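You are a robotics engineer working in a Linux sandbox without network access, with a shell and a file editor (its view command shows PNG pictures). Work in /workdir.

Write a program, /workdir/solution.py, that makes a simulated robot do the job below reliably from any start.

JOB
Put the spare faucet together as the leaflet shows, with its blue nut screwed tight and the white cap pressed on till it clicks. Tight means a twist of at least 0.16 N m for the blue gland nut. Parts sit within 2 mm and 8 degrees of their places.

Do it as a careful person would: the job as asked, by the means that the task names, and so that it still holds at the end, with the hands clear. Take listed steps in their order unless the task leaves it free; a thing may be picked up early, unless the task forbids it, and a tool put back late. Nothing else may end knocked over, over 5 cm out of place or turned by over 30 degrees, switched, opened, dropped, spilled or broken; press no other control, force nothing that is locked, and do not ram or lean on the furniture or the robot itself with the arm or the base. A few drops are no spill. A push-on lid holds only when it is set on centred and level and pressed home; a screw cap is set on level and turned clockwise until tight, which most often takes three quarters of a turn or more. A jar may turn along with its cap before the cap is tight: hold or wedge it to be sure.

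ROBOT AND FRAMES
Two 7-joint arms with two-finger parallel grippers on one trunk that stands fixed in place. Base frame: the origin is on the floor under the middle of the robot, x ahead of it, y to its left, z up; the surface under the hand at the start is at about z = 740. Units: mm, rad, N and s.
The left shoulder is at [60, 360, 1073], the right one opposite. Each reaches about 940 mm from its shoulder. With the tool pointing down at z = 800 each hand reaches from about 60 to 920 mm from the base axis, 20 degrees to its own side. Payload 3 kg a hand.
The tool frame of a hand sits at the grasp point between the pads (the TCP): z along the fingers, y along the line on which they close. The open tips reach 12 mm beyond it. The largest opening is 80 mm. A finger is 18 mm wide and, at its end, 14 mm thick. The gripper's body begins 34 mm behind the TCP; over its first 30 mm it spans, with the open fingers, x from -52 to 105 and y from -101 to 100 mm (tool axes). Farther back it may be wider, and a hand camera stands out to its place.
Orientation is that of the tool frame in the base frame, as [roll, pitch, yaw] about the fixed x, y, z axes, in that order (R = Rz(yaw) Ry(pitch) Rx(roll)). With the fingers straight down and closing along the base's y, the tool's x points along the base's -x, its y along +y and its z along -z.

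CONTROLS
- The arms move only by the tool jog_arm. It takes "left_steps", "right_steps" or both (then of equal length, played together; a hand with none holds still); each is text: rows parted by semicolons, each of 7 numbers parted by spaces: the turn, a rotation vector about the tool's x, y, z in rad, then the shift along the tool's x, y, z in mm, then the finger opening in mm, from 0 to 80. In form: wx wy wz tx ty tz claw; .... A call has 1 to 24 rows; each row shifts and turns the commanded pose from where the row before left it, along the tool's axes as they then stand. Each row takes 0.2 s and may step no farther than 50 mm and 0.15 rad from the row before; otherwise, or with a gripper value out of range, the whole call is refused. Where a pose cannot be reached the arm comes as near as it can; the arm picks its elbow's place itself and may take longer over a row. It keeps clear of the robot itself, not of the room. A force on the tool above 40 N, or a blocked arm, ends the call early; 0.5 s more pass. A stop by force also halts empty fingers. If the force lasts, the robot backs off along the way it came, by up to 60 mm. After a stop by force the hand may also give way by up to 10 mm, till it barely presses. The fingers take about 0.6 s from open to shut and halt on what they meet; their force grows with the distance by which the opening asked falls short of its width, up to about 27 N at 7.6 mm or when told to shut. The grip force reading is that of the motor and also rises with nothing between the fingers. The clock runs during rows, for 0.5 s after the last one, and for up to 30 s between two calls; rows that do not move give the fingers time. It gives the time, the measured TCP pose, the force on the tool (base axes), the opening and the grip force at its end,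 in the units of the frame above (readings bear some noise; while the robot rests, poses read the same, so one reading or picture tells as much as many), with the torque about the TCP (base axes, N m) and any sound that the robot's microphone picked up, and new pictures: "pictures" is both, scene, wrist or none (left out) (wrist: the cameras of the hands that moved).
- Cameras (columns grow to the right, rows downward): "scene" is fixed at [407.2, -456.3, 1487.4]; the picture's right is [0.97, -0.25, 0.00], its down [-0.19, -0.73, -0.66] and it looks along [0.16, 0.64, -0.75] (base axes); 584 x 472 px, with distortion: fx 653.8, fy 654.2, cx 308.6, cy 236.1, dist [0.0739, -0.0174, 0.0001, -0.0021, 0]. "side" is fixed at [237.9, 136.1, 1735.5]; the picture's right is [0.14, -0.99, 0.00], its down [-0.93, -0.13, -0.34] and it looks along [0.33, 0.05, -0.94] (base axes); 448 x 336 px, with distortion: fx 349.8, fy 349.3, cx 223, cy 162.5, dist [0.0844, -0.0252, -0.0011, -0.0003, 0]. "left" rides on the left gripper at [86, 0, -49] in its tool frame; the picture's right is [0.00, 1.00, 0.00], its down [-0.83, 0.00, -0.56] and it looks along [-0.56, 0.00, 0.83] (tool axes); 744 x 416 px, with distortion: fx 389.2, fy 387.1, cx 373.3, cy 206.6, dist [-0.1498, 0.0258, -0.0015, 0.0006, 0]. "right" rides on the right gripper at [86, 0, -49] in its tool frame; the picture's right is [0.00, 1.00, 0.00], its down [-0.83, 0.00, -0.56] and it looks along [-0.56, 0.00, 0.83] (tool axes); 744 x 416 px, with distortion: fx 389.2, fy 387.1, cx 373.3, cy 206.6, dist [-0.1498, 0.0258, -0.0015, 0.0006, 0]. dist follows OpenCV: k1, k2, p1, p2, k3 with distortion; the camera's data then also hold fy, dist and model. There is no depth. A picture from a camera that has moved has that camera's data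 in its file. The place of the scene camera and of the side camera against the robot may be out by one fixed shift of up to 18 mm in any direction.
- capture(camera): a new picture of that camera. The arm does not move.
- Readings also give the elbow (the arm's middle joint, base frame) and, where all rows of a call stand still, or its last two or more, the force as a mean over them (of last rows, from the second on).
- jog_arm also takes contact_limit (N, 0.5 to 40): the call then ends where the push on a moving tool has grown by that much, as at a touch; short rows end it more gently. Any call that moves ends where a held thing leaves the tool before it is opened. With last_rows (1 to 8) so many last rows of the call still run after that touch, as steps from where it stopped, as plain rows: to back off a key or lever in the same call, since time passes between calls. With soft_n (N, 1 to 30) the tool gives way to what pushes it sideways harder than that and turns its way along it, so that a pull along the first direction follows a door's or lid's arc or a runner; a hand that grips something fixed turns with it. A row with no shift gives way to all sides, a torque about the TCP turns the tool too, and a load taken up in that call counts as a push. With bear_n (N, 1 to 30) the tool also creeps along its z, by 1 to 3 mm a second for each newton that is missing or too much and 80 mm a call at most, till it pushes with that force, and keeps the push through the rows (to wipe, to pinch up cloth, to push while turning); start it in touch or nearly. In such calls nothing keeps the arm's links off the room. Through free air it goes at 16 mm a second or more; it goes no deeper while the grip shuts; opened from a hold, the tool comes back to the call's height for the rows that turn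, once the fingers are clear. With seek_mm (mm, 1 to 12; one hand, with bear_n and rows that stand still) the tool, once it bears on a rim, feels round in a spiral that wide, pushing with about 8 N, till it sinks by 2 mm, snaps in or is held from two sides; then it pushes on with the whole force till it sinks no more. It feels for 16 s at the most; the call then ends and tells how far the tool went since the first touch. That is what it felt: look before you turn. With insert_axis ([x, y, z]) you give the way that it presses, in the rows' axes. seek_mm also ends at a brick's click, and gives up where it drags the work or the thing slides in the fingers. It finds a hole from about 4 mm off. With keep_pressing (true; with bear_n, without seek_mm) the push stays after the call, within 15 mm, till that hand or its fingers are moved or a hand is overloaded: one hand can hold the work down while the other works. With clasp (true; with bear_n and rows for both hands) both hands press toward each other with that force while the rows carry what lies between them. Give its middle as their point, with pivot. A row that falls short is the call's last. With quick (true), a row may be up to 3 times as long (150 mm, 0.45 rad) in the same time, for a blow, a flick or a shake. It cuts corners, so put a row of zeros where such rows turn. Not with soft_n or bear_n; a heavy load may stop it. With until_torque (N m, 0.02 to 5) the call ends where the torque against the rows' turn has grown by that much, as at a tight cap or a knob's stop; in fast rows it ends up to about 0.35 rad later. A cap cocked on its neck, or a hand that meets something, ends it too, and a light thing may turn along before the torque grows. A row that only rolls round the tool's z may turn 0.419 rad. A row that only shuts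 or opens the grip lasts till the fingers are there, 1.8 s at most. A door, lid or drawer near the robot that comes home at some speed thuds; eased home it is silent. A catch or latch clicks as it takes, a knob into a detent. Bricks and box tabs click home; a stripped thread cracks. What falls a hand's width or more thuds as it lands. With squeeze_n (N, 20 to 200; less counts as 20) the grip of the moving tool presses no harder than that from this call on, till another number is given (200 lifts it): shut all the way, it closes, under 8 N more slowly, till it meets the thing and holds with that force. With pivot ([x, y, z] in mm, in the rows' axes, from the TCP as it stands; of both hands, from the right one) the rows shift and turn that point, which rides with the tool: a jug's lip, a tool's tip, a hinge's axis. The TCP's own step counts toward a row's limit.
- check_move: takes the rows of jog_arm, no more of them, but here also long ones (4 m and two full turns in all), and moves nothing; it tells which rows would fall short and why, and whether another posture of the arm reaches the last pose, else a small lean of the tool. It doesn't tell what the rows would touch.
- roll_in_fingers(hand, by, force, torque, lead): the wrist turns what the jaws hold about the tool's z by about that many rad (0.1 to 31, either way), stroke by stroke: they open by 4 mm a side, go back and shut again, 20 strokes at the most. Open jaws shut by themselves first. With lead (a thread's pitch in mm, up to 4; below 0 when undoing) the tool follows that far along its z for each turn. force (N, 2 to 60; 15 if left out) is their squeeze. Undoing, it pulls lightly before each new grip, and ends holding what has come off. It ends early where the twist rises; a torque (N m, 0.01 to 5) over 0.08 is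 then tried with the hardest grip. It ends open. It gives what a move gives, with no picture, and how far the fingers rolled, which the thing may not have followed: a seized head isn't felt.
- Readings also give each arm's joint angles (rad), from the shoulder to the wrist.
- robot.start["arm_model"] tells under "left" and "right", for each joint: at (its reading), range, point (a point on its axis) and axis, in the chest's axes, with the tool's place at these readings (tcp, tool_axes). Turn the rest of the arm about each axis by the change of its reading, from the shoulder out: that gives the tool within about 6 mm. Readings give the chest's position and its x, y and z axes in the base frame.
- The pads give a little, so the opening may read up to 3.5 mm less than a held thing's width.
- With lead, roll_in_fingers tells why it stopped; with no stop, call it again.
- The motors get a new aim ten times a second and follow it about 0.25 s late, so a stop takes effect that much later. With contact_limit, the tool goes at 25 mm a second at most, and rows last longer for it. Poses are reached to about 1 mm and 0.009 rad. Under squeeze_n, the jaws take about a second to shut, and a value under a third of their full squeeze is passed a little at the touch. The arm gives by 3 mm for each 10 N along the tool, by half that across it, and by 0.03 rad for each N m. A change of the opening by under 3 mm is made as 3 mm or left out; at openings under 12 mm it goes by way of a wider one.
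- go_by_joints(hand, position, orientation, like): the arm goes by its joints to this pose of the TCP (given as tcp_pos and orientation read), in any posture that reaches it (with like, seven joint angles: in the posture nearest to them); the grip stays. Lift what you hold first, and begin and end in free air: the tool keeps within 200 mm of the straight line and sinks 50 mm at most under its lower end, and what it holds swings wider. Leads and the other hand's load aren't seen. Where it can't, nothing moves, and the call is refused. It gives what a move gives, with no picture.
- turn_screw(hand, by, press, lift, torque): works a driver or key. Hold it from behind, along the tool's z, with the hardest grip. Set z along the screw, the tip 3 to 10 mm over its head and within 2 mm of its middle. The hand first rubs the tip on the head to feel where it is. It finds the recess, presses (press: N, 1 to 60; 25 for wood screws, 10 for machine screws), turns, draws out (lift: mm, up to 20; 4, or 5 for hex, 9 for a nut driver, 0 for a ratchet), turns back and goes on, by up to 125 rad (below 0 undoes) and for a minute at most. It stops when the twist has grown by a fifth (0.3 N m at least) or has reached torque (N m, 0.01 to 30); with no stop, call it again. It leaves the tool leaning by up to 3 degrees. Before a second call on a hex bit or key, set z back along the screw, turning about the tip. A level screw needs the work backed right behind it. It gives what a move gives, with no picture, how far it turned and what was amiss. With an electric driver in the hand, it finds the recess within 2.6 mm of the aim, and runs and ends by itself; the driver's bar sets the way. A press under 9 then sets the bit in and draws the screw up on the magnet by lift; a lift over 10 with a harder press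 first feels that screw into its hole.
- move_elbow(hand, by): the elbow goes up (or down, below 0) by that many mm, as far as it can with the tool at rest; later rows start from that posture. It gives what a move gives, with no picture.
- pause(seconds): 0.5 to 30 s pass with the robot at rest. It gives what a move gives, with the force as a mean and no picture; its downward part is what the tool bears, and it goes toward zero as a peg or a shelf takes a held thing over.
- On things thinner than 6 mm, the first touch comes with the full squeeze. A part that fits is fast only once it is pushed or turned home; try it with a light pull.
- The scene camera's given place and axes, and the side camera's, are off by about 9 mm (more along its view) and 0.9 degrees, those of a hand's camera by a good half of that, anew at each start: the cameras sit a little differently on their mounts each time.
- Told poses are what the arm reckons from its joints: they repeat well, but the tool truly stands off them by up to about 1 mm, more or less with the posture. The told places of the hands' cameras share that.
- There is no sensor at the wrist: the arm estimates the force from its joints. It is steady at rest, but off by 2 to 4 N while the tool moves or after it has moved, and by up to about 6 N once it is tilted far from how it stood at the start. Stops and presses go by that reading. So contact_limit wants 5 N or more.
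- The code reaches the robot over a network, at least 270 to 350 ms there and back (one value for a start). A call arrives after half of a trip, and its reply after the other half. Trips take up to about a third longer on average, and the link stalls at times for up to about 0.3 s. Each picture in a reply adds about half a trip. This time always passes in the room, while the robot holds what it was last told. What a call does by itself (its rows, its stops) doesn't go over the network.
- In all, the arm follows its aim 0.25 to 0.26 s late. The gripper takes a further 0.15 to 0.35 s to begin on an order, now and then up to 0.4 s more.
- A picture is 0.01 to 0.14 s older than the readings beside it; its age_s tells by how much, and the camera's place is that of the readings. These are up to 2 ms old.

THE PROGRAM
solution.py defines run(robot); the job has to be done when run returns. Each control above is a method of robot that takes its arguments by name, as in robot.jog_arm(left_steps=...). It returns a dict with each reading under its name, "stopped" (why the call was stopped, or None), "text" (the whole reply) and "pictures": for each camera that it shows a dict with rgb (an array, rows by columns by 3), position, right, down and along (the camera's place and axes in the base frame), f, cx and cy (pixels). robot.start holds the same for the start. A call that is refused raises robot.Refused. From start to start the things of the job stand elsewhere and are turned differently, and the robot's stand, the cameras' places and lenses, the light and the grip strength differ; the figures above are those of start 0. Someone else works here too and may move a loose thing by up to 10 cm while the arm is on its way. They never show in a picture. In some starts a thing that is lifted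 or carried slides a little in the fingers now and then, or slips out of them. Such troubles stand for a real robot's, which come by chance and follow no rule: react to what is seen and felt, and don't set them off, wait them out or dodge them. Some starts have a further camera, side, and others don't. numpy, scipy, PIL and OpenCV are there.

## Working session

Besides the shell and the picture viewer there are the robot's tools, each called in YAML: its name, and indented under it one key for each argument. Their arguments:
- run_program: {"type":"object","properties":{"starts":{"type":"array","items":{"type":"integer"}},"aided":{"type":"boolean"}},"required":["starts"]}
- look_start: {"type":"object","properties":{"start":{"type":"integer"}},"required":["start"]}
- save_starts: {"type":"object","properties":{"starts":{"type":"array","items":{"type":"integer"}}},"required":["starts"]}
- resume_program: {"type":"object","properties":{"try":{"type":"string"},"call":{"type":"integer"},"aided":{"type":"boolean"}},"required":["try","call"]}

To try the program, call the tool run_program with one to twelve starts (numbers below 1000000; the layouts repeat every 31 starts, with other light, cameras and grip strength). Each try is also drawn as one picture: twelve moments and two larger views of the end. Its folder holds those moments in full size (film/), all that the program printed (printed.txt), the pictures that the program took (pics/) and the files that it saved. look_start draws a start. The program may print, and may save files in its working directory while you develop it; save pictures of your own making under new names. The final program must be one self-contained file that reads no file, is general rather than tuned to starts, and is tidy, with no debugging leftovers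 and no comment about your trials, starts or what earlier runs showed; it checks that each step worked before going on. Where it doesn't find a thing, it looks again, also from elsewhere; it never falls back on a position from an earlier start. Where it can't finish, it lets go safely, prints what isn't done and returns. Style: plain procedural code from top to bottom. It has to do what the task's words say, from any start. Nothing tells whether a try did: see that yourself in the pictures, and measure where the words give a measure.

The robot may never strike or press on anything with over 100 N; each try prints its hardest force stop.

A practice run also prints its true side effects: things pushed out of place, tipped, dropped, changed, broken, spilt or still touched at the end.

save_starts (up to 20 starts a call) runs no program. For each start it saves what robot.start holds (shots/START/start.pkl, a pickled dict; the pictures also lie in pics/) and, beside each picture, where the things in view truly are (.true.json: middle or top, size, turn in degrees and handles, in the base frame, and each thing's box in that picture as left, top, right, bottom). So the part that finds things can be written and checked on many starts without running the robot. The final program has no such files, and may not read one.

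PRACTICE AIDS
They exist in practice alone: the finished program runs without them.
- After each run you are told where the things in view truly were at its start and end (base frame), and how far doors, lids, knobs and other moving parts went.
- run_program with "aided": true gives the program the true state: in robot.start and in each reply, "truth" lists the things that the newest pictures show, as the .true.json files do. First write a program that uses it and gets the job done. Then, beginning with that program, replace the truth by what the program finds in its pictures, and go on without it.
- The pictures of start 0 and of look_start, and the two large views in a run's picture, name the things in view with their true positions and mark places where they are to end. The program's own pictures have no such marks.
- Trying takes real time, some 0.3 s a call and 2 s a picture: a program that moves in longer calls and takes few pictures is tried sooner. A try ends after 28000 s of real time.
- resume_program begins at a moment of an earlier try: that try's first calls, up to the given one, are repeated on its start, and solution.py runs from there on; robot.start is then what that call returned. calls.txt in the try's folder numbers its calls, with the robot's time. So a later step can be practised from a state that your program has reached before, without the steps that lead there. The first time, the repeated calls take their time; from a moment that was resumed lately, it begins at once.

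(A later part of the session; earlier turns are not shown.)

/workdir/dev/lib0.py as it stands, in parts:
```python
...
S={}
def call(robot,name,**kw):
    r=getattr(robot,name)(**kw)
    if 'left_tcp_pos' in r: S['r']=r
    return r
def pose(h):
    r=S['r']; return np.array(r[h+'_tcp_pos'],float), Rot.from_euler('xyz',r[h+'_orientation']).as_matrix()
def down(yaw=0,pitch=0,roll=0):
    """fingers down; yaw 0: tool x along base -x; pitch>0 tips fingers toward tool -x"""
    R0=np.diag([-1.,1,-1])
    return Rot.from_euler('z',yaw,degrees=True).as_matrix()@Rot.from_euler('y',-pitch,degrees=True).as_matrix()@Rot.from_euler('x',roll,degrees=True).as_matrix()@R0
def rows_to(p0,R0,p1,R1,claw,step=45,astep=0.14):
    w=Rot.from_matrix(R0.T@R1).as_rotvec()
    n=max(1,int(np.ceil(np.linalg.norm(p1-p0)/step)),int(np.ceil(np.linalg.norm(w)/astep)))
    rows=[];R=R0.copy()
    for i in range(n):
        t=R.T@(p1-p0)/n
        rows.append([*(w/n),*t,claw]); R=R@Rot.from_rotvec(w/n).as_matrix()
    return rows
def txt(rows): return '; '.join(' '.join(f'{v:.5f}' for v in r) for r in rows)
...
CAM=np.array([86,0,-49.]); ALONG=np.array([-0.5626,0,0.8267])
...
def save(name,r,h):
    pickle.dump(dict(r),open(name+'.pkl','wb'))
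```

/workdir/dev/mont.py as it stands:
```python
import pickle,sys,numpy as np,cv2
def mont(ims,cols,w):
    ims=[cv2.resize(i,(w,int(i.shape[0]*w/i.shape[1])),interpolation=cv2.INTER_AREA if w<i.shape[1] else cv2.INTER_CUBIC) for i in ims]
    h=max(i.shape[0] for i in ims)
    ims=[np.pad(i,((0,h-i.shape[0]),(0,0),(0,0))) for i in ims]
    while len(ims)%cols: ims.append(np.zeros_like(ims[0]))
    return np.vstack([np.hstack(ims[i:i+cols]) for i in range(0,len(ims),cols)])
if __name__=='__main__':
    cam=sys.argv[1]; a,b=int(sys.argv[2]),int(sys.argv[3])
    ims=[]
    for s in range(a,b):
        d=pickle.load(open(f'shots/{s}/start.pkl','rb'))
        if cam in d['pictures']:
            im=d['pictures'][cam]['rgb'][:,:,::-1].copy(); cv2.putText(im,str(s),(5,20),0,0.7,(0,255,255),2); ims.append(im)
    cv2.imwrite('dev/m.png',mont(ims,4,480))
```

View /workdir/dev/m.png

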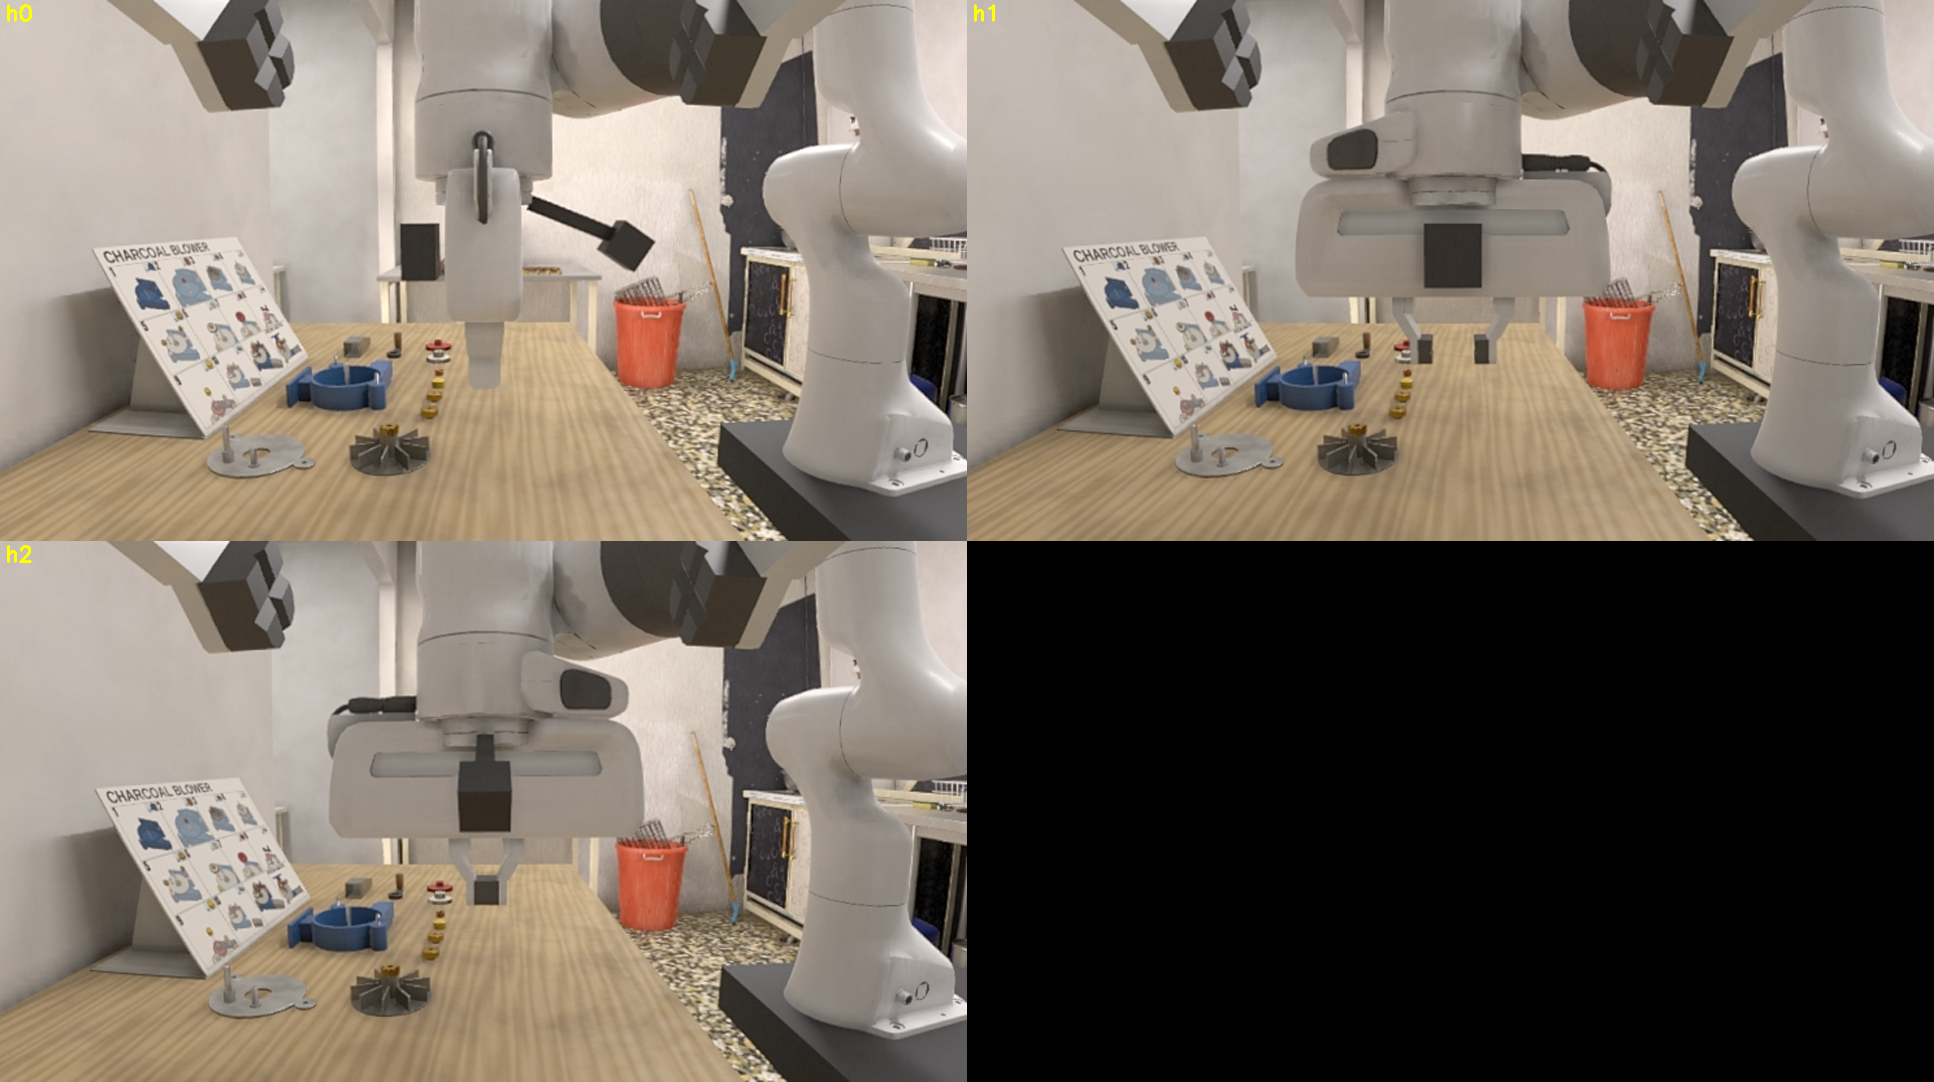

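```bash
cd /workdir; cat > dev/geo.py <<'E'
import numpy as np, cv2, pickle, json, glob
from scipy.spatial.transform import Rotation as Rot
def cam_of(p):
    R=np.column_stack([p['right'],p['down'],p['along']]); u,_,vt=np.linalg.svd(R)
    return dict(pos=np.array(p['position'],float),R=u@vt,K=np.array([p['f'],p['fy'],p['cx'],p['cy']]),dist=np.array(p['dist'],float),rgb=p['rgb'])
def project(c,P):
    q=(np.asarray(P,float)-c['pos'])@c['R']; z=np.maximum(q[...,2],1e-3)
    x,y=q[...,0]/z,q[...,1]/z; r2=np.minimum(x*x+y*y,4.0); k1,k2,p1,p2,k3=c['dist']
    k=1+r2*(k1+r2*(k2+r2*k3))
    return np.stack([c['K'][0]*(x*k+2*p1*x*y+p2*(r2+2*x*x))+c['K'][2],c['K'][1]*(y*k+p1*(r2+2*y*y)+2*p2*x*y)+c['K'][3]],-1)
def rays(c,uv):
    f,fy,cx,cy=c['K']; K=np.array([[f,0,cx],[0,fy,cy],[0,0,1]])
    n=cv2.undistortPointsIter(np.asarray(uv,float).reshape(-1,1,2),K,c['dist'],None,None,(3,30,1e-8)).reshape(-1,2)
    return np.c_[n,np.ones(len(n))]@c['R'].T
def on_plane(c,uv,z):
    d=rays(c,uv); return c['pos']+d*((z-c['pos'][2])/d[:,2])[:,None]
def top_view(c,x0,x1,y0,y1,z,s):
    X,Y=np.meshgrid(np.arange(x1,x0,-s),np.arange(y1,y0,-s),indexing='ij')
    uv=project(c,np.stack([X,Y,np.full_like(X,z,dtype=float)],-1)).astype(np.float32)
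    return cv2.remap(c['rgb'],uv[...,0],uv[...,1],cv2.INTER_CUBIC)
def truth(s):
    T={}
    for f in glob.glob(f'/workdir/shots/{s}/pics/*.true.json'):
        for t in json.load(open(f))['things']: T[t['name']]=t
    return T
def start(s): return pickle.load(open(f'/workdir/shots/{s}/start.pkl','rb'))
E
python3 - <<'E'
import sys; sys.path.insert(0,'dev')
from geo import *
from mont import mont
A=np.zeros((3,3));b=np.zeros(3)
for n,(u,v) in [('f0',(358+70-304/4.4,178+70-305/4.4)),('f1',(322+70-(918-616)/4.4,168+70-308/4.4)),('f2',(294+70-(1543-1232)/4.4,215+70-266/4.4))]:
    c=cam_of(pickle.load(open(f'runs/005_start2/{n}.pkl','rb'))['pictures']['left'])
    d=rays(c,[[u,v]])[0]; d/=np.linalg.norm(d); M=np.eye(3)-np.outer(d,d); A+=M; b+=M@c['pos']
print(np.linalg.solve(A,b))
ims=[]
for s in range(31):
    d=start(s); best=None
    # choose the camera that shows most orange
    for k in ['side','right','left']:
        c=cam_of(d['pictures'][k]); im=top_view(c,600,950,-100,280,842,1.0)
        h=cv2.cvtColor(im,cv2.COLOR_RGB2HSV); n=((h[...,0]>12)&(h[...,0]<28)&(h[...,1]>190)).sum()*(1.5 if k=='side' else 1)
        if best is None or n>best[0]: best=(n,im)
    im=best[1][:,:,::-1].copy()
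    for x in range(650,950,50): cv2.line(im,(0,950-x),(380,950-x),(0,255,0) if x==800 else (0,100,0),1)
    for y in range(-50,280,50): cv2.line(im,(280-y,0),(280-y,350),(0,255,0) if y==100 else (0,100,0),1)
    cv2.putText(im,str(s),(5,20),0,0.7,(0,255,255),2); ims.append(im)
cv2.imwrite('dev/m.png',mont(ims,8,240))
E
```

```text
[719.79697246 119.53331849 846.73916912]
```

View /workdir/dev/m.png

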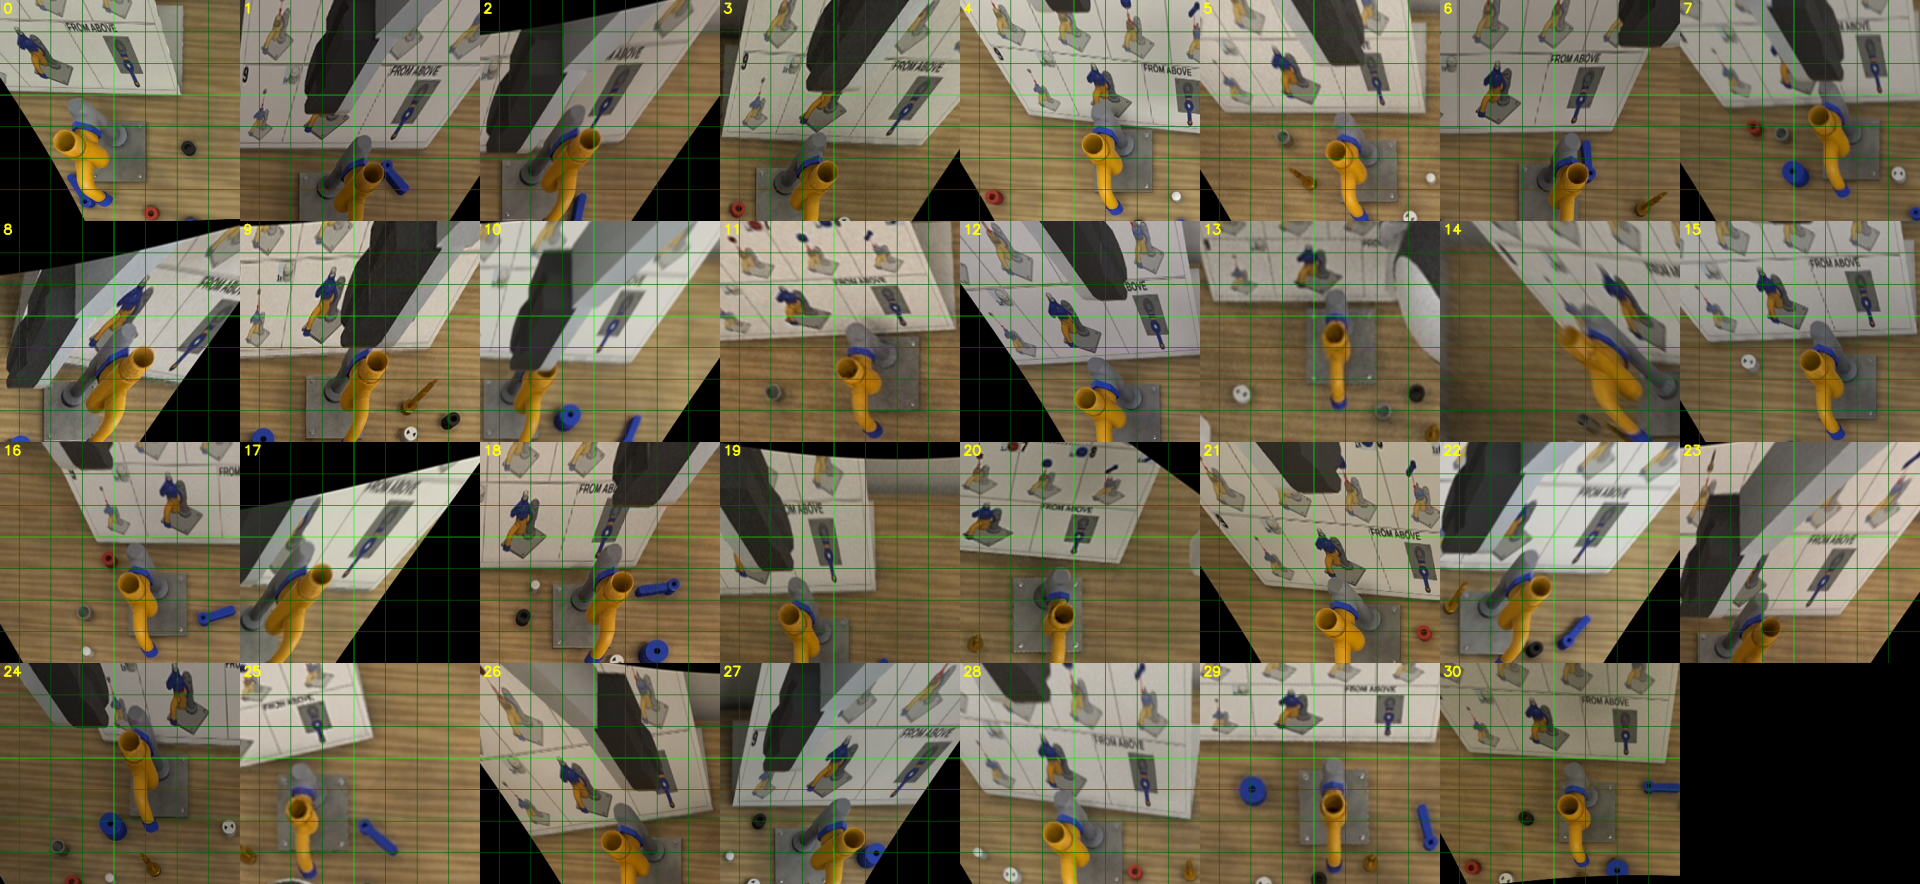

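```bash
cd /workdir; cat dev/lib0.py > solution.py; cat >> solution.py <<'E'
def both(robot,tl,tr,dist,R,name):
    rows={}
    for h,t in (('left',tl),('right',tr)):
        p=np.array(t,float)-R@(ALONG*dist+CAM)
        p0,R0=pose(h); rows[h]=rows_to(p0,R0,p,R,80)
    n=max(len(v) for v in rows.values())
    for v in rows.values(): v+=[[0,0,0,0,0,0,80]]*(n-len(v))
    r=call(robot,'jog_arm',left_steps=txt(rows['left']),right_steps=txt(rows['right']),pictures='wrist')
    save(name,r,'left')
    print(r['left_tcp_pos'],r['right_tcp_pos'],r['stopped'])
def run(robot):
    S['r']=robot.start
    both(robot,[530,310,740],[530,-70,740],400,down(0,-20),'ov0')
    both(robot,[760,310,740],[760,-70,740],400,down(0,-12),'ov1')
E
```

```text
(no output)
```

run_program:
  starts: [100,101,102,103,104,105,106,107,108,109,110,111]
  aided: true

```text
start 100: the program ran to its end; ended at 5 s after 2 calls; force stops 0; side effects: none; picture: runs/007_start100/film.png
truly, at the start (base frame, mm): steel strainer cup middle [829.0, 213.0, 746.0], turned 89.0 degrees; black seat ring middle [721.0, -204.0, 745.0], turned 164.0 degrees; white valve disc middle [749.0, -32.0, 745.0], turned 88.0 degrees; brass spindle middle [868.0, -150.0, 766.0], turned 29.0 degrees; red packing ring middle [844.0, 274.0, 745.0], turned 86.0 degrees; blue faucet lever middle [658.0, -96.0, 746.0], turned -109.0 degrees; blue gland nut middle [746.0, 184.0, 748.0], turned 87.0 degrees; white lever cap middle [593.0, 13.0, 746.0], turned 91.0 degrees
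truly, at the end (base frame, mm): steel strainer cup middle [829.0, 213.0, 746.0], turned 89.0 degrees; black seat ring middle [721.0, -204.0, 745.0], turned 164.0 degrees; white valve disc middle [749.0, -32.0, 745.0], turned 88.0 degrees; brass spindle middle [868.0, -150.0, 766.0], turned 29.0 degrees; red packing ring middle [844.0, 274.0, 745.0], turned 86.0 degrees; blue faucet lever middle [658.0, -96.0, 746.0], turned -109.0 degrees; blue gland nut middle [746.0, 184.0, 748.0], turned 87.0 degrees; white lever cap middle [593.0, 13.0, 746.0], turned 91.0 degrees; faucet leaflet middle [997.0, 137.0, 873.0], turned -87.0 degrees
[495.7, 309.7, 1052.5] [495.4, -71.1, 1052.2] None
[682.7, 309.9, 1043.6] [682.1, -67.9, 1044.1] None

start 101: the program ran to its end; ended at 4 s after 2 calls; force stops 0; side effects: none; picture: runs/007_start101/film.png
truly, at the start (base frame, mm): steel strainer cup middle [616.0, 262.0, 746.0], turned -73.0 degrees; black seat ring middle [610.0, -31.0, 745.0], turned 95.0 degrees; white valve disc middle [600.0, 355.0, 745.0], turned -64.0 degrees; brass spindle middle [503.0, -124.0, 766.0], turned -35.0 degrees; red packing ring middle [472.0, 117.0, 745.0], turned -56.0 degrees; blue faucet lever middle [565.0, -242.0, 746.0], turned -30.0 degrees; blue gland nut middle [668.0, 190.0, 748.0], turned -93.0 degrees; white lever cap middle [724.0, 407.0, 746.0], turned -1.0 degrees
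truly, at the end (base frame, mm): steel strainer cup middle [616.0, 262.0, 746.0], turned -73.0 degrees; black seat ring middle [610.0, -31.0, 745.0], turned 95.0 degrees; white valve disc middle [600.0, 355.0, 745.0], turned -64.0 degrees; brass spindle middle [503.0, -124.0, 766.0], turned -35.0 degrees; red packing ring middle [472.0, 117.0, 745.0], turned -56.0 degrees; blue faucet lever middle [565.0, -242.0, 746.0], turned -30.0 degrees; blue gland nut middle [668.0, 190.0, 748.0], turned -93.0 degrees; white lever cap middle [724.0, 407.0, 746.0], turned -1.0 degrees; faucet leaflet middle [939.0, -18.0, 873.0], turned -101.0 degrees
[495.2, 309.5, 1051.8] [495.9, -70.9, 1052.2] None
[683.3, 310.1, 1046.0] [682.1, -69.8, 1045.9] None

start 102: the program ran to its end; ended at 5 s after 2 calls; force stops 0; side effects: none; picture: runs/007_start102/film.png
truly, at the start (base frame, mm): steel strainer cup middle [476.0, 231.0, 746.0], turned 84.0 degrees; black seat ring middle [725.0, -170.0, 745.0], turned 143.0 degrees; white valve disc middle [694.0, -83.0, 745.0], turned -111.0 degrees; brass spindle middle [755.0, -84.0, 766.0], turned 1.0 degrees; red packing ring middle [546.0, 59.0, 745.0], turned -40.0 degrees; blue faucet lever middle [599.0, -204.0, 746.0], turned -107.0 degrees; blue gland nut middle [677.0, 222.0, 748.0], turned -73.0 degrees; white lever cap middle [646.0, -22.0, 746.0], turned -20.0 degrees; fan wheel middle [620.0, -460.0, 761.0], turned -90.0 degrees
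truly, at the end (base frame, mm): black seat ring middle [725.0, -170.0, 745.0], turned 143.0 degrees; white valve disc middle [694.0, -83.0, 745.0], turned -111.0 degrees; brass spindle middle [755.0, -84.0, 766.0], turned 1.0 degrees; red packing ring middle [546.0, 59.0, 745.0], turned -40.0 degrees; blue faucet lever middle [599.0, -204.0, 746.0], turned -107.0 degrees; blue gland nut middle [677.0, 222.0, 748.0], turned -73.0 degrees; white lever cap middle [646.0, -22.0, 746.0], turned -20.0 degrees; faucet leaflet middle [963.0, 88.0, 873.0], turned -87.0 degrees
[495.7, 310.2, 1052.8] [495.6, -70.3, 1052.7] None
[682.3, 310.3, 1045.4] [682.6, -69.4, 1043.6] None

start 103: the program ran to its end; ended at 5 s after 2 calls; force stops 0; side effects: none; picture: runs/007_start103/film.png
truly, at the start (base frame, mm): steel strainer cup middle [650.0, 325.0, 746.0], turned -64.0 degrees; black seat ring middle [582.0, 163.0, 745.0], turned -110.0 degrees; white valve disc middle [549.0, 309.0, 745.0], turned 94.0 degrees; brass spindle middle [627.0, 236.0, 766.0], turned -137.0 degrees; red packing ring middle [633.0, 452.0, 745.0], turned 138.0 degrees; blue faucet lever middle [698.0, -89.0, 746.0], turned -22.0 degrees; blue gland nut middle [730.0, 51.0, 748.0], turned -21.0 degrees; white lever cap middle [567.0, 118.0, 746.0], turned 74.0 degrees
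truly, at the end (base frame, mm): steel strainer cup middle [650.0, 325.0, 746.0], turned -64.0 degrees; black seat ring middle [582.0, 163.0, 745.0], turned -110.0 degrees; white valve disc middle [549.0, 309.0, 745.0], turned 94.0 degrees; brass spindle middle [627.0, 236.0, 766.0], turned -137.0 degrees; red packing ring middle [633.0, 452.0, 745.0], turned 138.0 degrees; blue faucet lever middle [698.0, -89.0, 746.0], turned -22.0 degrees; blue gland nut middle [730.0, 51.0, 748.0], turned -21.0 degrees; white lever cap middle [567.0, 118.0, 746.0], turned 74.0 degrees; faucet leaflet middle [959.0, 113.0, 873.0], turned -93.0 degrees; fan wheel middle [620.0, -360.0, 761.0], turned -90.0 degrees; blower side plate middle [787.0, -359.0, 765.0], turned -70.0 degrees
[495.4, 310.4, 1053.4] [494.7, -69.0, 1052.3] None
[682.0, 309.3, 1043.5] [683.2, -70.5, 1044.3] None

start 104: the program ran to its end; ended at 4 s after 2 calls; force stops 0; side effects: none; picture: runs/007_start104/film.png
truly, at the start (base frame, mm): steel strainer cup middle [718.0, 259.0, 746.0], turned -98.0 degrees; black seat ring middle [522.0, -174.0, 745.0], turned 22.0 degrees; white valve disc middle [494.0, 181.0, 745.0], turned 173.0 degrees; brass spindle middle [577.0, -191.0, 766.0], turned 81.0 degrees; red packing ring middle [492.0, 277.0, 745.0], turned -79.0 degrees; blue faucet lever middle [740.0, -187.0, 746.0], turned -105.0 degrees; blue gland nut middle [646.0, -112.0, 748.0], turned -94.0 degrees; white lever cap middle [594.0, 190.0, 746.0], turned 89.0 degrees
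truly, at the end (base frame, mm): steel strainer cup middle [718.0, 259.0, 746.0], turned -98.0 degrees; black seat ring middle [522.0, -174.0, 745.0], turned 22.0 degrees; white valve disc middle [494.0, 181.0, 745.0], turned 173.0 degrees; brass spindle middle [577.0, -191.0, 766.0], turned 81.0 degrees; red packing ring middle [492.0, 277.0, 745.0], turned -79.0 degrees; blue faucet lever middle [740.0, -187.0, 746.0], turned -105.0 degrees; blue gland nut middle [646.0, -112.0, 748.0], turned -94.0 degrees; white lever cap middle [594.0, 190.0, 746.0], turned 89.0 degrees; faucet leaflet middle [917.0, 161.0, 873.0], turned -87.0 degrees
[495.9, 310.2, 1052.3] [495.7, -69.6, 1052.5] None
[682.3, 310.2, 1045.5] [682.5, -70.9, 1043.7] None

start 105: the program ran to its end; ended at 5 s after 2 calls; force stops 0; side effects: none; picture: runs/007_start105/film.png
truly, at the start (base frame, mm): steel strainer cup middle [557.0, 96.0, 746.0], turned 28.0 degrees; black seat ring middle [786.0, -147.0, 745.0], turned 68.0 degrees; white valve disc middle [610.0, 246.0, 745.0], turned 123.0 degrees; brass spindle middle [684.0, -167.0, 766.0], turned 132.0 degrees; red packing ring middle [775.0, 342.0, 745.0], turned 171.0 degrees; blue faucet lever middle [562.0, -191.0, 746.0], turned 3.0 degrees; blue gland nut middle [596.0, -1.0, 748.0], turned 24.0 degrees; white lever cap middle [507.0, 122.0, 746.0], turned 149.0 degrees
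truly, at the end (base frame, mm): steel strainer cup middle [557.0, 96.0, 746.0], turned 28.0 degrees; black seat ring middle [786.0, -147.0, 745.0], turned 68.0 degrees; white valve disc middle [610.0, 246.0, 745.0], turned 123.0 degrees; brass spindle middle [684.0, -167.0, 766.0], turned 132.0 degrees; red packing ring middle [775.0, 342.0, 745.0], turned 171.0 degrees; blue faucet lever middle [562.0, -191.0, 746.0], turned 3.0 degrees; blue gland nut middle [596.0, -1.0, 748.0], turned 24.0 degrees; white lever cap middle [507.0, 122.0, 746.0], turned 149.0 degrees; faucet leaflet middle [920.0, 127.0, 873.0], turned -87.0 degrees
[495.1, 310.1, 1051.9] [495.0, -69.2, 1053.0] None
[682.9, 309.8, 1043.7] [682.4, -70.7, 1043.1] None

start 106: the program ran to its end; ended at 5 s after 2 calls; force stops 0; side effects: none; picture: runs/007_start106/film.png
truly, at the start (base frame, mm): steel strainer cup middle [689.0, -2.0, 746.0], turned -25.0 degrees; black seat ring middle [722.0, -61.0, 745.0], turned -43.0 degrees; white valve disc middle [721.0, 241.0, 745.0], turned -115.0 degrees; brass spindle middle [651.0, -88.0, 766.0], turned -149.0 degrees; red packing ring middle [624.0, 158.0, 745.0], turned -40.0 degrees; blue faucet lever middle [636.0, -221.0, 746.0], turned 135.0 degrees; blue gland nut middle [527.0, 85.0, 748.0], turned -159.0 degrees; white lever cap middle [665.0, 307.0, 746.0], turned 94.0 degrees
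truly, at the end (base frame, mm): steel strainer cup middle [689.0, -2.0, 746.0], turned -25.0 degrees; black seat ring middle [722.0, -61.0, 745.0], turned -43.0 degrees; white valve disc middle [721.0, 241.0, 745.0], turned -115.0 degrees; brass spindle middle [651.0, -88.0, 766.0], turned -149.0 degrees; red packing ring middle [624.0, 158.0, 745.0], turned -40.0 degrees; blue faucet lever middle [636.0, -221.0, 746.0], turned 135.0 degrees; blue gland nut middle [527.0, 85.0, 748.0], turned -159.0 degrees; white lever cap middle [665.0, 307.0, 746.0], turned 94.0 degrees; faucet leaflet middle [979.0, 80.0, 873.0], turned -90.0 degrees
[495.3, 310.2, 1052.5] [495.0, -70.5, 1052.2] None
[682.7, 309.5, 1043.6] [683.2, -69.9, 1044.3] None

start 107: the program ran to its end; ended at 7 s after 2 calls; force stops 0; side effects: none; picture: runs/007_start107/film.png
truly, at the start (base frame, mm): steel strainer cup middle [765.0, 231.0, 746.0], turned -5.0 degrees; black seat ring middle [797.0, -269.0, 745.0], turned -83.0 degrees; white valve disc middle [758.0, -94.0, 745.0], turned -44.0 degrees; brass spindle middle [706.0, 113.0, 766.0], turned 162.0 degrees; red packing ring middle [704.0, 334.0, 745.0], turned -67.0 degrees; blue faucet lever middle [670.0, -95.0, 746.0], turned 60.0 degrees; blue gland nut middle [636.0, 128.0, 748.0], turned 121.0 degrees; white lever cap middle [716.0, 257.0, 746.0], turned -105.0 degrees; fan wheel middle [670.0, -460.0, 761.0], turned -90.0 degrees
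truly, at the end (base frame, mm): steel strainer cup middle [765.0, 231.0, 746.0], turned -5.0 degrees; black seat ring middle [797.0, -269.0, 745.0], turned -83.0 degrees; white valve disc middle [758.0, -94.0, 745.0], turned -44.0 degrees; brass spindle middle [706.0, 113.0, 766.0], turned 162.0 degrees; red packing ring middle [704.0, 334.0, 745.0], turned -67.0 degrees; blue faucet lever middle [670.0, -95.0, 746.0], turned 60.0 degrees; blue gland nut middle [636.0, 128.0, 748.0], turned 121.0 degrees; white lever cap middle [716.0, 257.0, 746.0], turned -105.0 degrees; faucet leaflet middle [979.0, 26.0, 873.0], turned -98.0 degrees
[496.0, 308.4, 1052.8] [495.4, -71.2, 1052.4] None
[682.0, 310.6, 1044.2] [682.3, -69.1, 1045.3] None

start 108: the program ran to its end; ended at 5 s after 2 calls; force stops 0; side effects: none; picture: runs/007_start108/film.png
truly, at the start (base frame, mm): steel strainer cup middle [631.0, 176.0, 746.0], turned -123.0 degrees; black seat ring middle [545.0, -39.0, 745.0], turned 66.0 degrees; white valve disc middle [799.0, 262.0, 745.0], turned 80.0 degrees; brass spindle middle [778.0, -238.0, 766.0], turned -22.0 degrees; red packing ring middle [559.0, 172.0, 745.0], turned -21.0 degrees; blue faucet lever middle [615.0, 9.0, 746.0], turned 95.0 degrees; blue gland nut middle [793.0, -137.0, 748.0], turned -37.0 degrees; white lever cap middle [618.0, 350.0, 746.0], turned -78.0 degrees; fan wheel middle [620.0, -460.0, 761.0], turned -90.0 degrees
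truly, at the end (base frame, mm): steel strainer cup middle [631.0, 176.0, 746.0], turned -123.0 degrees; black seat ring middle [545.0, -39.0, 745.0], turned 66.0 degrees; white valve disc middle [799.0, 262.0, 745.0], turned 80.0 degrees; brass spindle middle [778.0, -238.0, 766.0], turned -22.0 degrees; red packing ring middle [559.0, 172.0, 745.0], turned -21.0 degrees; blue faucet lever middle [615.0, 9.0, 746.0], turned 95.0 degrees; blue gland nut middle [793.0, -137.0, 748.0], turned -37.0 degrees; white lever cap middle [618.0, 350.0, 746.0], turned -78.0 degrees; faucet leaflet middle [950.0, 143.0, 873.0], turned -88.0 degrees
[495.6, 309.8, 1052.1] [496.4, -69.8, 1052.8] None
[681.6, 310.5, 1046.0] [682.3, -70.9, 1044.5] None

start 109: the program ran to its end; ended at 4 s after 2 calls; force stops 0; side effects: none; picture: runs/007_start109/film.png
truly, at the start (base frame, mm): steel strainer cup middle [733.0, 217.0, 746.0], turned 119.0 degrees; black seat ring middle [596.0, -95.0, 745.0], turned -20.0 degrees; white valve disc middle [612.0, 277.0, 745.0], turned 46.0 degrees; brass spindle middle [680.0, -275.0, 766.0], turned -72.0 degrees; red packing ring middle [845.0, 168.0, 745.0], turned -36.0 degrees; blue faucet lever middle [732.0, -53.0, 746.0], turned -72.0 degrees; blue gland nut middle [548.0, 42.0, 748.0], turned 11.0 degrees; white lever cap middle [655.0, 213.0, 746.0], turned -123.0 degrees
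truly, at the end (base frame, mm): steel strainer cup middle [733.0, 217.0, 746.0], turned 119.0 degrees; black seat ring middle [596.0, -95.0, 745.0], turned -20.0 degrees; white valve disc middle [612.0, 277.0, 745.0], turned 46.0 degrees; brass spindle middle [680.0, -275.0, 766.0], turned -72.0 degrees; red packing ring middle [845.0, 168.0, 745.0], turned -36.0 degrees; blue faucet lever middle [732.0, -53.0, 746.0], turned -72.0 degrees; blue gland nut middle [548.0, 42.0, 748.0], turned 11.0 degrees; white lever cap middle [655.0, 213.0, 746.0], turned -123.0 degrees; faucet leaflet middle [979.0, -15.0, 873.0], turned -90.0 degrees
[496.2, 309.6, 1052.1] [495.8, -69.8, 1051.9] None
[682.3, 310.6, 1044.0] [682.5, -70.0, 1043.9] None

start 110: the program ran to its end; ended at 6 s after 2 calls; force stops 0; side effects: none; picture: runs/007_start110/film.png
truly, at the start (base frame, mm): steel strainer cup middle [563.0, 451.0, 746.0], turned -152.0 degrees; black seat ring middle [711.0, 342.0, 745.0], turned -18.0 degrees; white valve disc middle [859.0, 430.0, 745.0], turned -138.0 degrees; brass spindle middle [613.0, -3.0, 766.0], turned 11.0 degrees; red packing ring middle [823.0, 359.0, 745.0], turned 4.0 degrees; blue faucet lever middle [729.0, -120.0, 746.0], turned 32.0 degrees; blue gland nut middle [547.0, 116.0, 748.0], turned 75.0 degrees; white lever cap middle [606.0, 108.0, 746.0], turned 41.0 degrees; faucet leaflet middle [960.0, 108.0, 873.0], turned -92.0 degrees
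truly, at the end (base frame, mm): steel strainer cup middle [563.0, 451.0, 746.0], turned -152.0 degrees; black seat ring middle [711.0, 342.0, 745.0], turned -18.0 degrees; white valve disc middle [859.0, 430.0, 745.0], turned -138.0 degrees; brass spindle middle [613.0, -3.0, 766.0], turned 11.0 degrees; red packing ring middle [823.0, 359.0, 745.0], turned 4.0 degrees; blue faucet lever middle [729.0, -120.0, 746.0], turned 32.0 degrees; blue gland nut middle [547.0, 116.0, 748.0], turned 75.0 degrees; white lever cap middle [606.0, 108.0, 746.0], turned 41.0 degrees; faucet leaflet middle [960.0, 108.0, 873.0], turned -92.0 degrees; fan wheel middle [620.0, -360.0, 761.0], turned -90.0 degrees; blower side plate middle [787.0, -359.0, 765.0], turned -70.0 degrees
[494.6, 311.4, 1053.4] [495.5, -70.0, 1052.7] None
[682.6, 309.3, 1043.9] [682.0, -69.9, 1044.2] None

start 111: the program ran to its end; ended at 6 s after 2 calls; force stops 0; side effects: none; picture: runs/007_start111/film.png
truly, at the start (base frame, mm): steel strainer cup middle [567.0, 297.0, 746.0], turned 49.0 degrees; black seat ring middle [751.0, 191.0, 745.0], turned -114.0 degrees; white valve disc middle [657.0, 5.0, 745.0], turned 52.0 degrees; brass spindle middle [553.0, -236.0, 766.0], turned 14.0 degrees; red packing ring middle [621.0, 85.0, 745.0], turned 60.0 degrees; blue faucet lever middle [806.0, -79.0, 746.0], turned 97.0 degrees; blue gland nut middle [673.0, -68.0, 748.0], turned 35.0 degrees; white lever cap middle [814.0, 167.0, 746.0], turned 89.0 degrees; fan wheel middle [620.0, -460.0, 761.0], turned -90.0 degrees
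truly, at the end (base frame, mm): steel strainer cup middle [567.0, 297.0, 746.0], turned 49.0 degrees; black seat ring middle [751.0, 191.0, 745.0], turned -114.0 degrees; white valve disc middle [657.0, 5.0, 745.0], turned 52.0 degrees; brass spindle middle [553.0, -236.0, 766.0], turned 14.0 degrees; red packing ring middle [621.0, 85.0, 745.0], turned 60.0 degrees; blue faucet lever middle [806.0, -79.0, 746.0], turned 97.0 degrees; blue gland nut middle [673.0, -68.0, 748.0], turned 35.0 degrees; white lever cap middle [814.0, 167.0, 746.0], turned 89.0 degrees; faucet leaflet middle [952.0, 173.0, 873.0], turned -91.0 degrees
[495.1, 309.9, 1052.2] [495.7, -70.8, 1052.2] None
[683.0, 309.5, 1044.0] [682.2, -68.7, 1045.1] None
```

```bash
cd /workdir; ls runs
```

```text
003_start14
004_start2
005_start2
006_start2
007_start100
007_start101
007_start102
007_start103
007_start104
007_start105
007_start106
007_start107
007_start108
007_start109
007_start110
007_start111
```

run_program:
  starts: [117,118,119,116,112,93]
  aided: true

```text
start 117: the program ran to its end; ended at 4 s after 2 calls; force stops 0; side effects: none; picture: runs/008_start117/film.png
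truly, at the start (base frame, mm): steel strainer cup middle [720.0, 271.0, 746.0], turned -60.0 degrees; black seat ring middle [538.0, -7.0, 745.0], turned 55.0 degrees; white valve disc middle [765.0, -77.0, 745.0], turned 103.0 degrees; brass spindle middle [679.0, 79.0, 766.0], turned -90.0 degrees; red packing ring middle [648.0, 244.0, 745.0], turned 162.0 degrees; blue faucet lever middle [757.0, -155.0, 746.0], turned 0.0 degrees; blue gland nut middle [764.0, 161.0, 748.0], turned -126.0 degrees; white lever cap middle [658.0, 167.0, 746.0], turned -83.0 degrees; fan wheel middle [720.0, -460.0, 761.0], turned -90.0 degrees
truly, at the end (base frame, mm): steel strainer cup middle [720.0, 271.0, 746.0], turned -60.0 degrees; black seat ring middle [538.0, -7.0, 745.0], turned 55.0 degrees; white valve disc middle [765.0, -77.0, 745.0], turned 103.0 degrees; brass spindle middle [679.0, 79.0, 766.0], turned -90.0 degrees; red packing ring middle [648.0, 244.0, 745.0], turned 162.0 degrees; blue faucet lever middle [757.0, -155.0, 746.0], turned 0.0 degrees; blue gland nut middle [764.0, 161.0, 748.0], turned -126.0 degrees; white lever cap middle [658.0, 167.0, 746.0], turned -83.0 degrees; faucet leaflet middle [1038.0, -25.0, 873.0], turned -91.0 degrees
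[495.7, 309.5, 1052.6] [495.4, -69.5, 1051.9] None
[682.5, 309.8, 1043.1] [682.6, -71.5, 1043.2] None

start 118: the program ran to its end; ended at 6 s after 2 calls; force stops 0; side effects: none; picture: runs/008_start118/film.png
truly, at the start (base frame, mm): steel strainer cup middle [737.0, 488.0, 746.0], turned 159.0 degrees; black seat ring middle [617.0, 78.0, 745.0], turned 6.0 degrees; white valve disc middle [461.0, 336.0, 745.0], turned -10.0 degrees; brass spindle middle [680.0, 281.0, 766.0], turned 29.0 degrees; red packing ring middle [627.0, 420.0, 745.0], turned -105.0 degrees; blue faucet lever middle [711.0, 59.0, 746.0], turned -130.0 degrees; blue gland nut middle [575.0, -21.0, 748.0], turned 77.0 degrees; white lever cap middle [623.0, 195.0, 746.0], turned -99.0 degrees
truly, at the end (base frame, mm): steel strainer cup middle [737.0, 488.0, 746.0], turned 159.0 degrees; black seat ring middle [617.0, 78.0, 745.0], turned 6.0 degrees; white valve disc middle [461.0, 336.0, 745.0], turned -10.0 degrees; brass spindle middle [680.0, 281.0, 766.0], turned 29.0 degrees; red packing ring middle [627.0, 420.0, 745.0], turned -105.0 degrees; blue faucet lever middle [711.0, 59.0, 746.0], turned -130.0 degrees; blue gland nut middle [575.0, -21.0, 748.0], turned 77.0 degrees; white lever cap middle [623.0, 195.0, 746.0], turned -99.0 degrees; faucet leaflet middle [931.0, 292.0, 873.0], turned -77.0 degrees; fan wheel middle [620.0, -360.0, 761.0], turned -90.0 degrees; blower side plate middle [787.0, -359.0, 765.0], turned -70.0 degrees
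[495.5, 310.3, 1052.7] [495.3, -68.6, 1052.5] None
[682.2, 309.8, 1044.1] [682.2, -72.1, 1043.4] None

start 119: the program ran to its end; ended at 5 s after 2 calls; force stops 0; side effects: none; picture: runs/008_start119/film.png
truly, at the start (base frame, mm): steel strainer cup middle [533.0, -8.0, 746.0], turned 132.0 degrees; black seat ring middle [583.0, -210.0, 745.0], turned 34.0 degrees; white valve disc middle [602.0, -120.0, 745.0], turned 139.0 degrees; brass spindle middle [368.0, -25.0, 766.0], turned -170.0 degrees; red packing ring middle [561.0, 93.0, 745.0], turned 32.0 degrees; blue faucet lever middle [682.0, -247.0, 746.0], turned -116.0 degrees; blue gland nut middle [573.0, 203.0, 748.0], turned -19.0 degrees; white lever cap middle [581.0, 345.0, 746.0], turned 28.0 degrees
truly, at the end (base frame, mm): steel strainer cup middle [533.0, -8.0, 746.0], turned 132.0 degrees; black seat ring middle [583.0, -210.0, 745.0], turned 34.0 degrees; white valve disc middle [602.0, -120.0, 745.0], turned 139.0 degrees; brass spindle middle [368.0, -25.0, 766.0], turned -170.0 degrees; red packing ring middle [561.0, 93.0, 745.0], turned 32.0 degrees; blue faucet lever middle [682.0, -247.0, 746.0], turned -116.0 degrees; blue gland nut middle [573.0, 203.0, 748.0], turned -19.0 degrees; white lever cap middle [581.0, 345.0, 746.0], turned 28.0 degrees; faucet leaflet middle [896.0, 161.0, 873.0], turned -82.0 degrees
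[495.3, 310.2, 1053.1] [495.0, -70.1, 1052.2] None
[682.7, 310.1, 1043.5] [681.8, -70.2, 1044.6] None

start 116: the program ran to its end; ended at 5 s after 2 calls; force stops 0; side effects: none; picture: runs/008_start116/film.png
truly, at the start (base frame, mm): steel strainer cup middle [855.0, 359.0, 746.0], turned 125.0 degrees; black seat ring middle [737.0, 320.0, 745.0], turned 20.0 degrees; white valve disc middle [556.0, 288.0, 745.0], turned 62.0 degrees; brass spindle middle [535.0, -18.0, 766.0], turned 83.0 degrees; red packing ring middle [488.0, 352.0, 745.0], turned 74.0 degrees; blue faucet lever middle [632.0, -230.0, 746.0], turned 164.0 degrees; blue gland nut middle [484.0, 202.0, 748.0], turned 54.0 degrees; white lever cap middle [644.0, 227.0, 746.0], turned 74.0 degrees; faucet leaflet middle [905.0, 79.0, 873.0], turned -89.0 degrees
truly, at the end (base frame, mm): steel strainer cup middle [855.0, 359.0, 746.0], turned 125.0 degrees; black seat ring middle [737.0, 320.0, 745.0], turned 20.0 degrees; white valve disc middle [556.0, 288.0, 745.0], turned 62.0 degrees; brass spindle middle [535.0, -18.0, 766.0], turned 83.0 degrees; red packing ring middle [488.0, 352.0, 745.0], turned 74.0 degrees; blue faucet lever middle [632.0, -230.0, 746.0], turned 164.0 degrees; blue gland nut middle [484.0, 202.0, 748.0], turned 54.0 degrees; white lever cap middle [644.0, 227.0, 746.0], turned 74.0 degrees; faucet leaflet middle [905.0, 79.0, 873.0], turned -89.0 degrees; blower side plate middle [737.0, -409.0, 765.0], turned -70.0 degrees
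[495.2, 309.5, 1051.9] [495.4, -69.8, 1051.6] None
[682.8, 309.3, 1044.2] [682.6, -69.7, 1044.2] None

start 112: the program ran to its end; ended at 6 s after 2 calls; force stops 0; side effects: none; picture: runs/008_start112/film.png
truly, at the start (base frame, mm): steel strainer cup middle [588.0, 467.0, 746.0], turned -34.0 degrees; black seat ring middle [466.0, 60.0, 745.0], turned 153.0 degrees; white valve disc middle [549.0, 368.0, 745.0], turned 15.0 degrees; brass spindle middle [449.0, -83.0, 766.0], turned 47.0 degrees; red packing ring middle [561.0, 283.0, 745.0], turned 115.0 degrees; blue faucet lever middle [644.0, 20.0, 746.0], turned 26.0 degrees; blue gland nut middle [541.0, 93.0, 748.0], turned 47.0 degrees; white lever cap middle [739.0, 451.0, 746.0], turned 106.0 degrees
truly, at the end (base frame, mm): steel strainer cup middle [588.0, 467.0, 746.0], turned -34.0 degrees; black seat ring middle [466.0, 60.0, 745.0], turned 153.0 degrees; white valve disc middle [549.0, 368.0, 745.0], turned 15.0 degrees; brass spindle middle [449.0, -83.0, 766.0], turned 47.0 degrees; red packing ring middle [561.0, 283.0, 745.0], turned 115.0 degrees; blue faucet lever middle [644.0, 20.0, 746.0], turned 26.0 degrees; blue gland nut middle [541.0, 93.0, 748.0], turned 47.0 degrees; white lever cap middle [739.0, 451.0, 746.0], turned 106.0 degrees; faucet leaflet middle [920.0, 265.0, 873.0], turned -88.0 degrees; blower side plate middle [737.0, -359.0, 765.0], turned -70.0 degrees; fan wheel middle [570.0, -360.0, 761.0], turned -90.0 degrees
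[495.0, 311.0, 1053.0] [495.3, -69.0, 1052.2] None
[683.0, 308.7, 1043.2] [683.5, -71.5, 1044.5] None

start 93: the program ran to its end; ended at 4 s after 2 calls; force stops 0; side effects: none; picture: runs/008_start93/film.png
truly, at the start (base frame, mm): steel strainer cup middle [523.0, 340.0, 746.0], turned 26.0 degrees; black seat ring middle [761.0, 18.0, 745.0], turned -22.0 degrees; white valve disc middle [453.0, 209.0, 745.0], turned 14.0 degrees; brass spindle middle [549.0, -75.0, 766.0], turned 70.0 degrees; red packing ring middle [622.0, 95.0, 745.0], turned 74.0 degrees; blue faucet lever middle [669.0, 246.0, 746.0], turned 32.0 degrees; blue gland nut middle [587.0, 8.0, 748.0], turned 95.0 degrees; white lever cap middle [723.0, 469.0, 746.0], turned 109.0 degrees; fan wheel middle [620.0, -360.0, 761.0], turned -90.0 degrees; blower side plate middle [787.0, -359.0, 765.0], turned -70.0 degrees
truly, at the end (base frame, mm): steel strainer cup middle [523.0, 340.0, 746.0], turned 26.0 degrees; black seat ring middle [761.0, 18.0, 745.0], turned -22.0 degrees; white valve disc middle [453.0, 209.0, 745.0], turned 14.0 degrees; brass spindle middle [549.0, -75.0, 766.0], turned 70.0 degrees; red packing ring middle [622.0, 95.0, 745.0], turned 74.0 degrees; blue faucet lever middle [669.0, 246.0, 746.0], turned 32.0 degrees; blue gland nut middle [587.0, 8.0, 748.0], turned 95.0 degrees; white lever cap middle [723.0, 469.0, 746.0], turned 109.0 degrees; faucet leaflet middle [976.0, 243.0, 873.0], turned -91.0 degrees; fan wheel middle [620.0, -360.0, 761.0], turned -90.0 degrees; blower side plate middle [787.0, -359.0, 765.0], turned -70.0 degrees
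[495.9, 309.9, 1052.1] [495.1, -70.2, 1051.9] None
[681.9, 309.5, 1044.9] [682.4, -70.0, 1046.0] None
```

```bash
cd /workdir; python3 - <<'E'
import sys; sys.path.insert(0,'dev')
from geo import *
from mont import mont
ims=[]
for run in ['007_start109','008_start117']:
  for n in ['ov0','ov1']:
    d=pickle.load(open(f'runs/{run}/{n}.pkl','rb'))
    for h in ['left','right']: ims.append(d['pictures'][h]['rgb'][::-1,::-1,::-1])
cv2.imwrite('dev/m.png',mont(ims,2,744))
E
```

```text
(no output)
```

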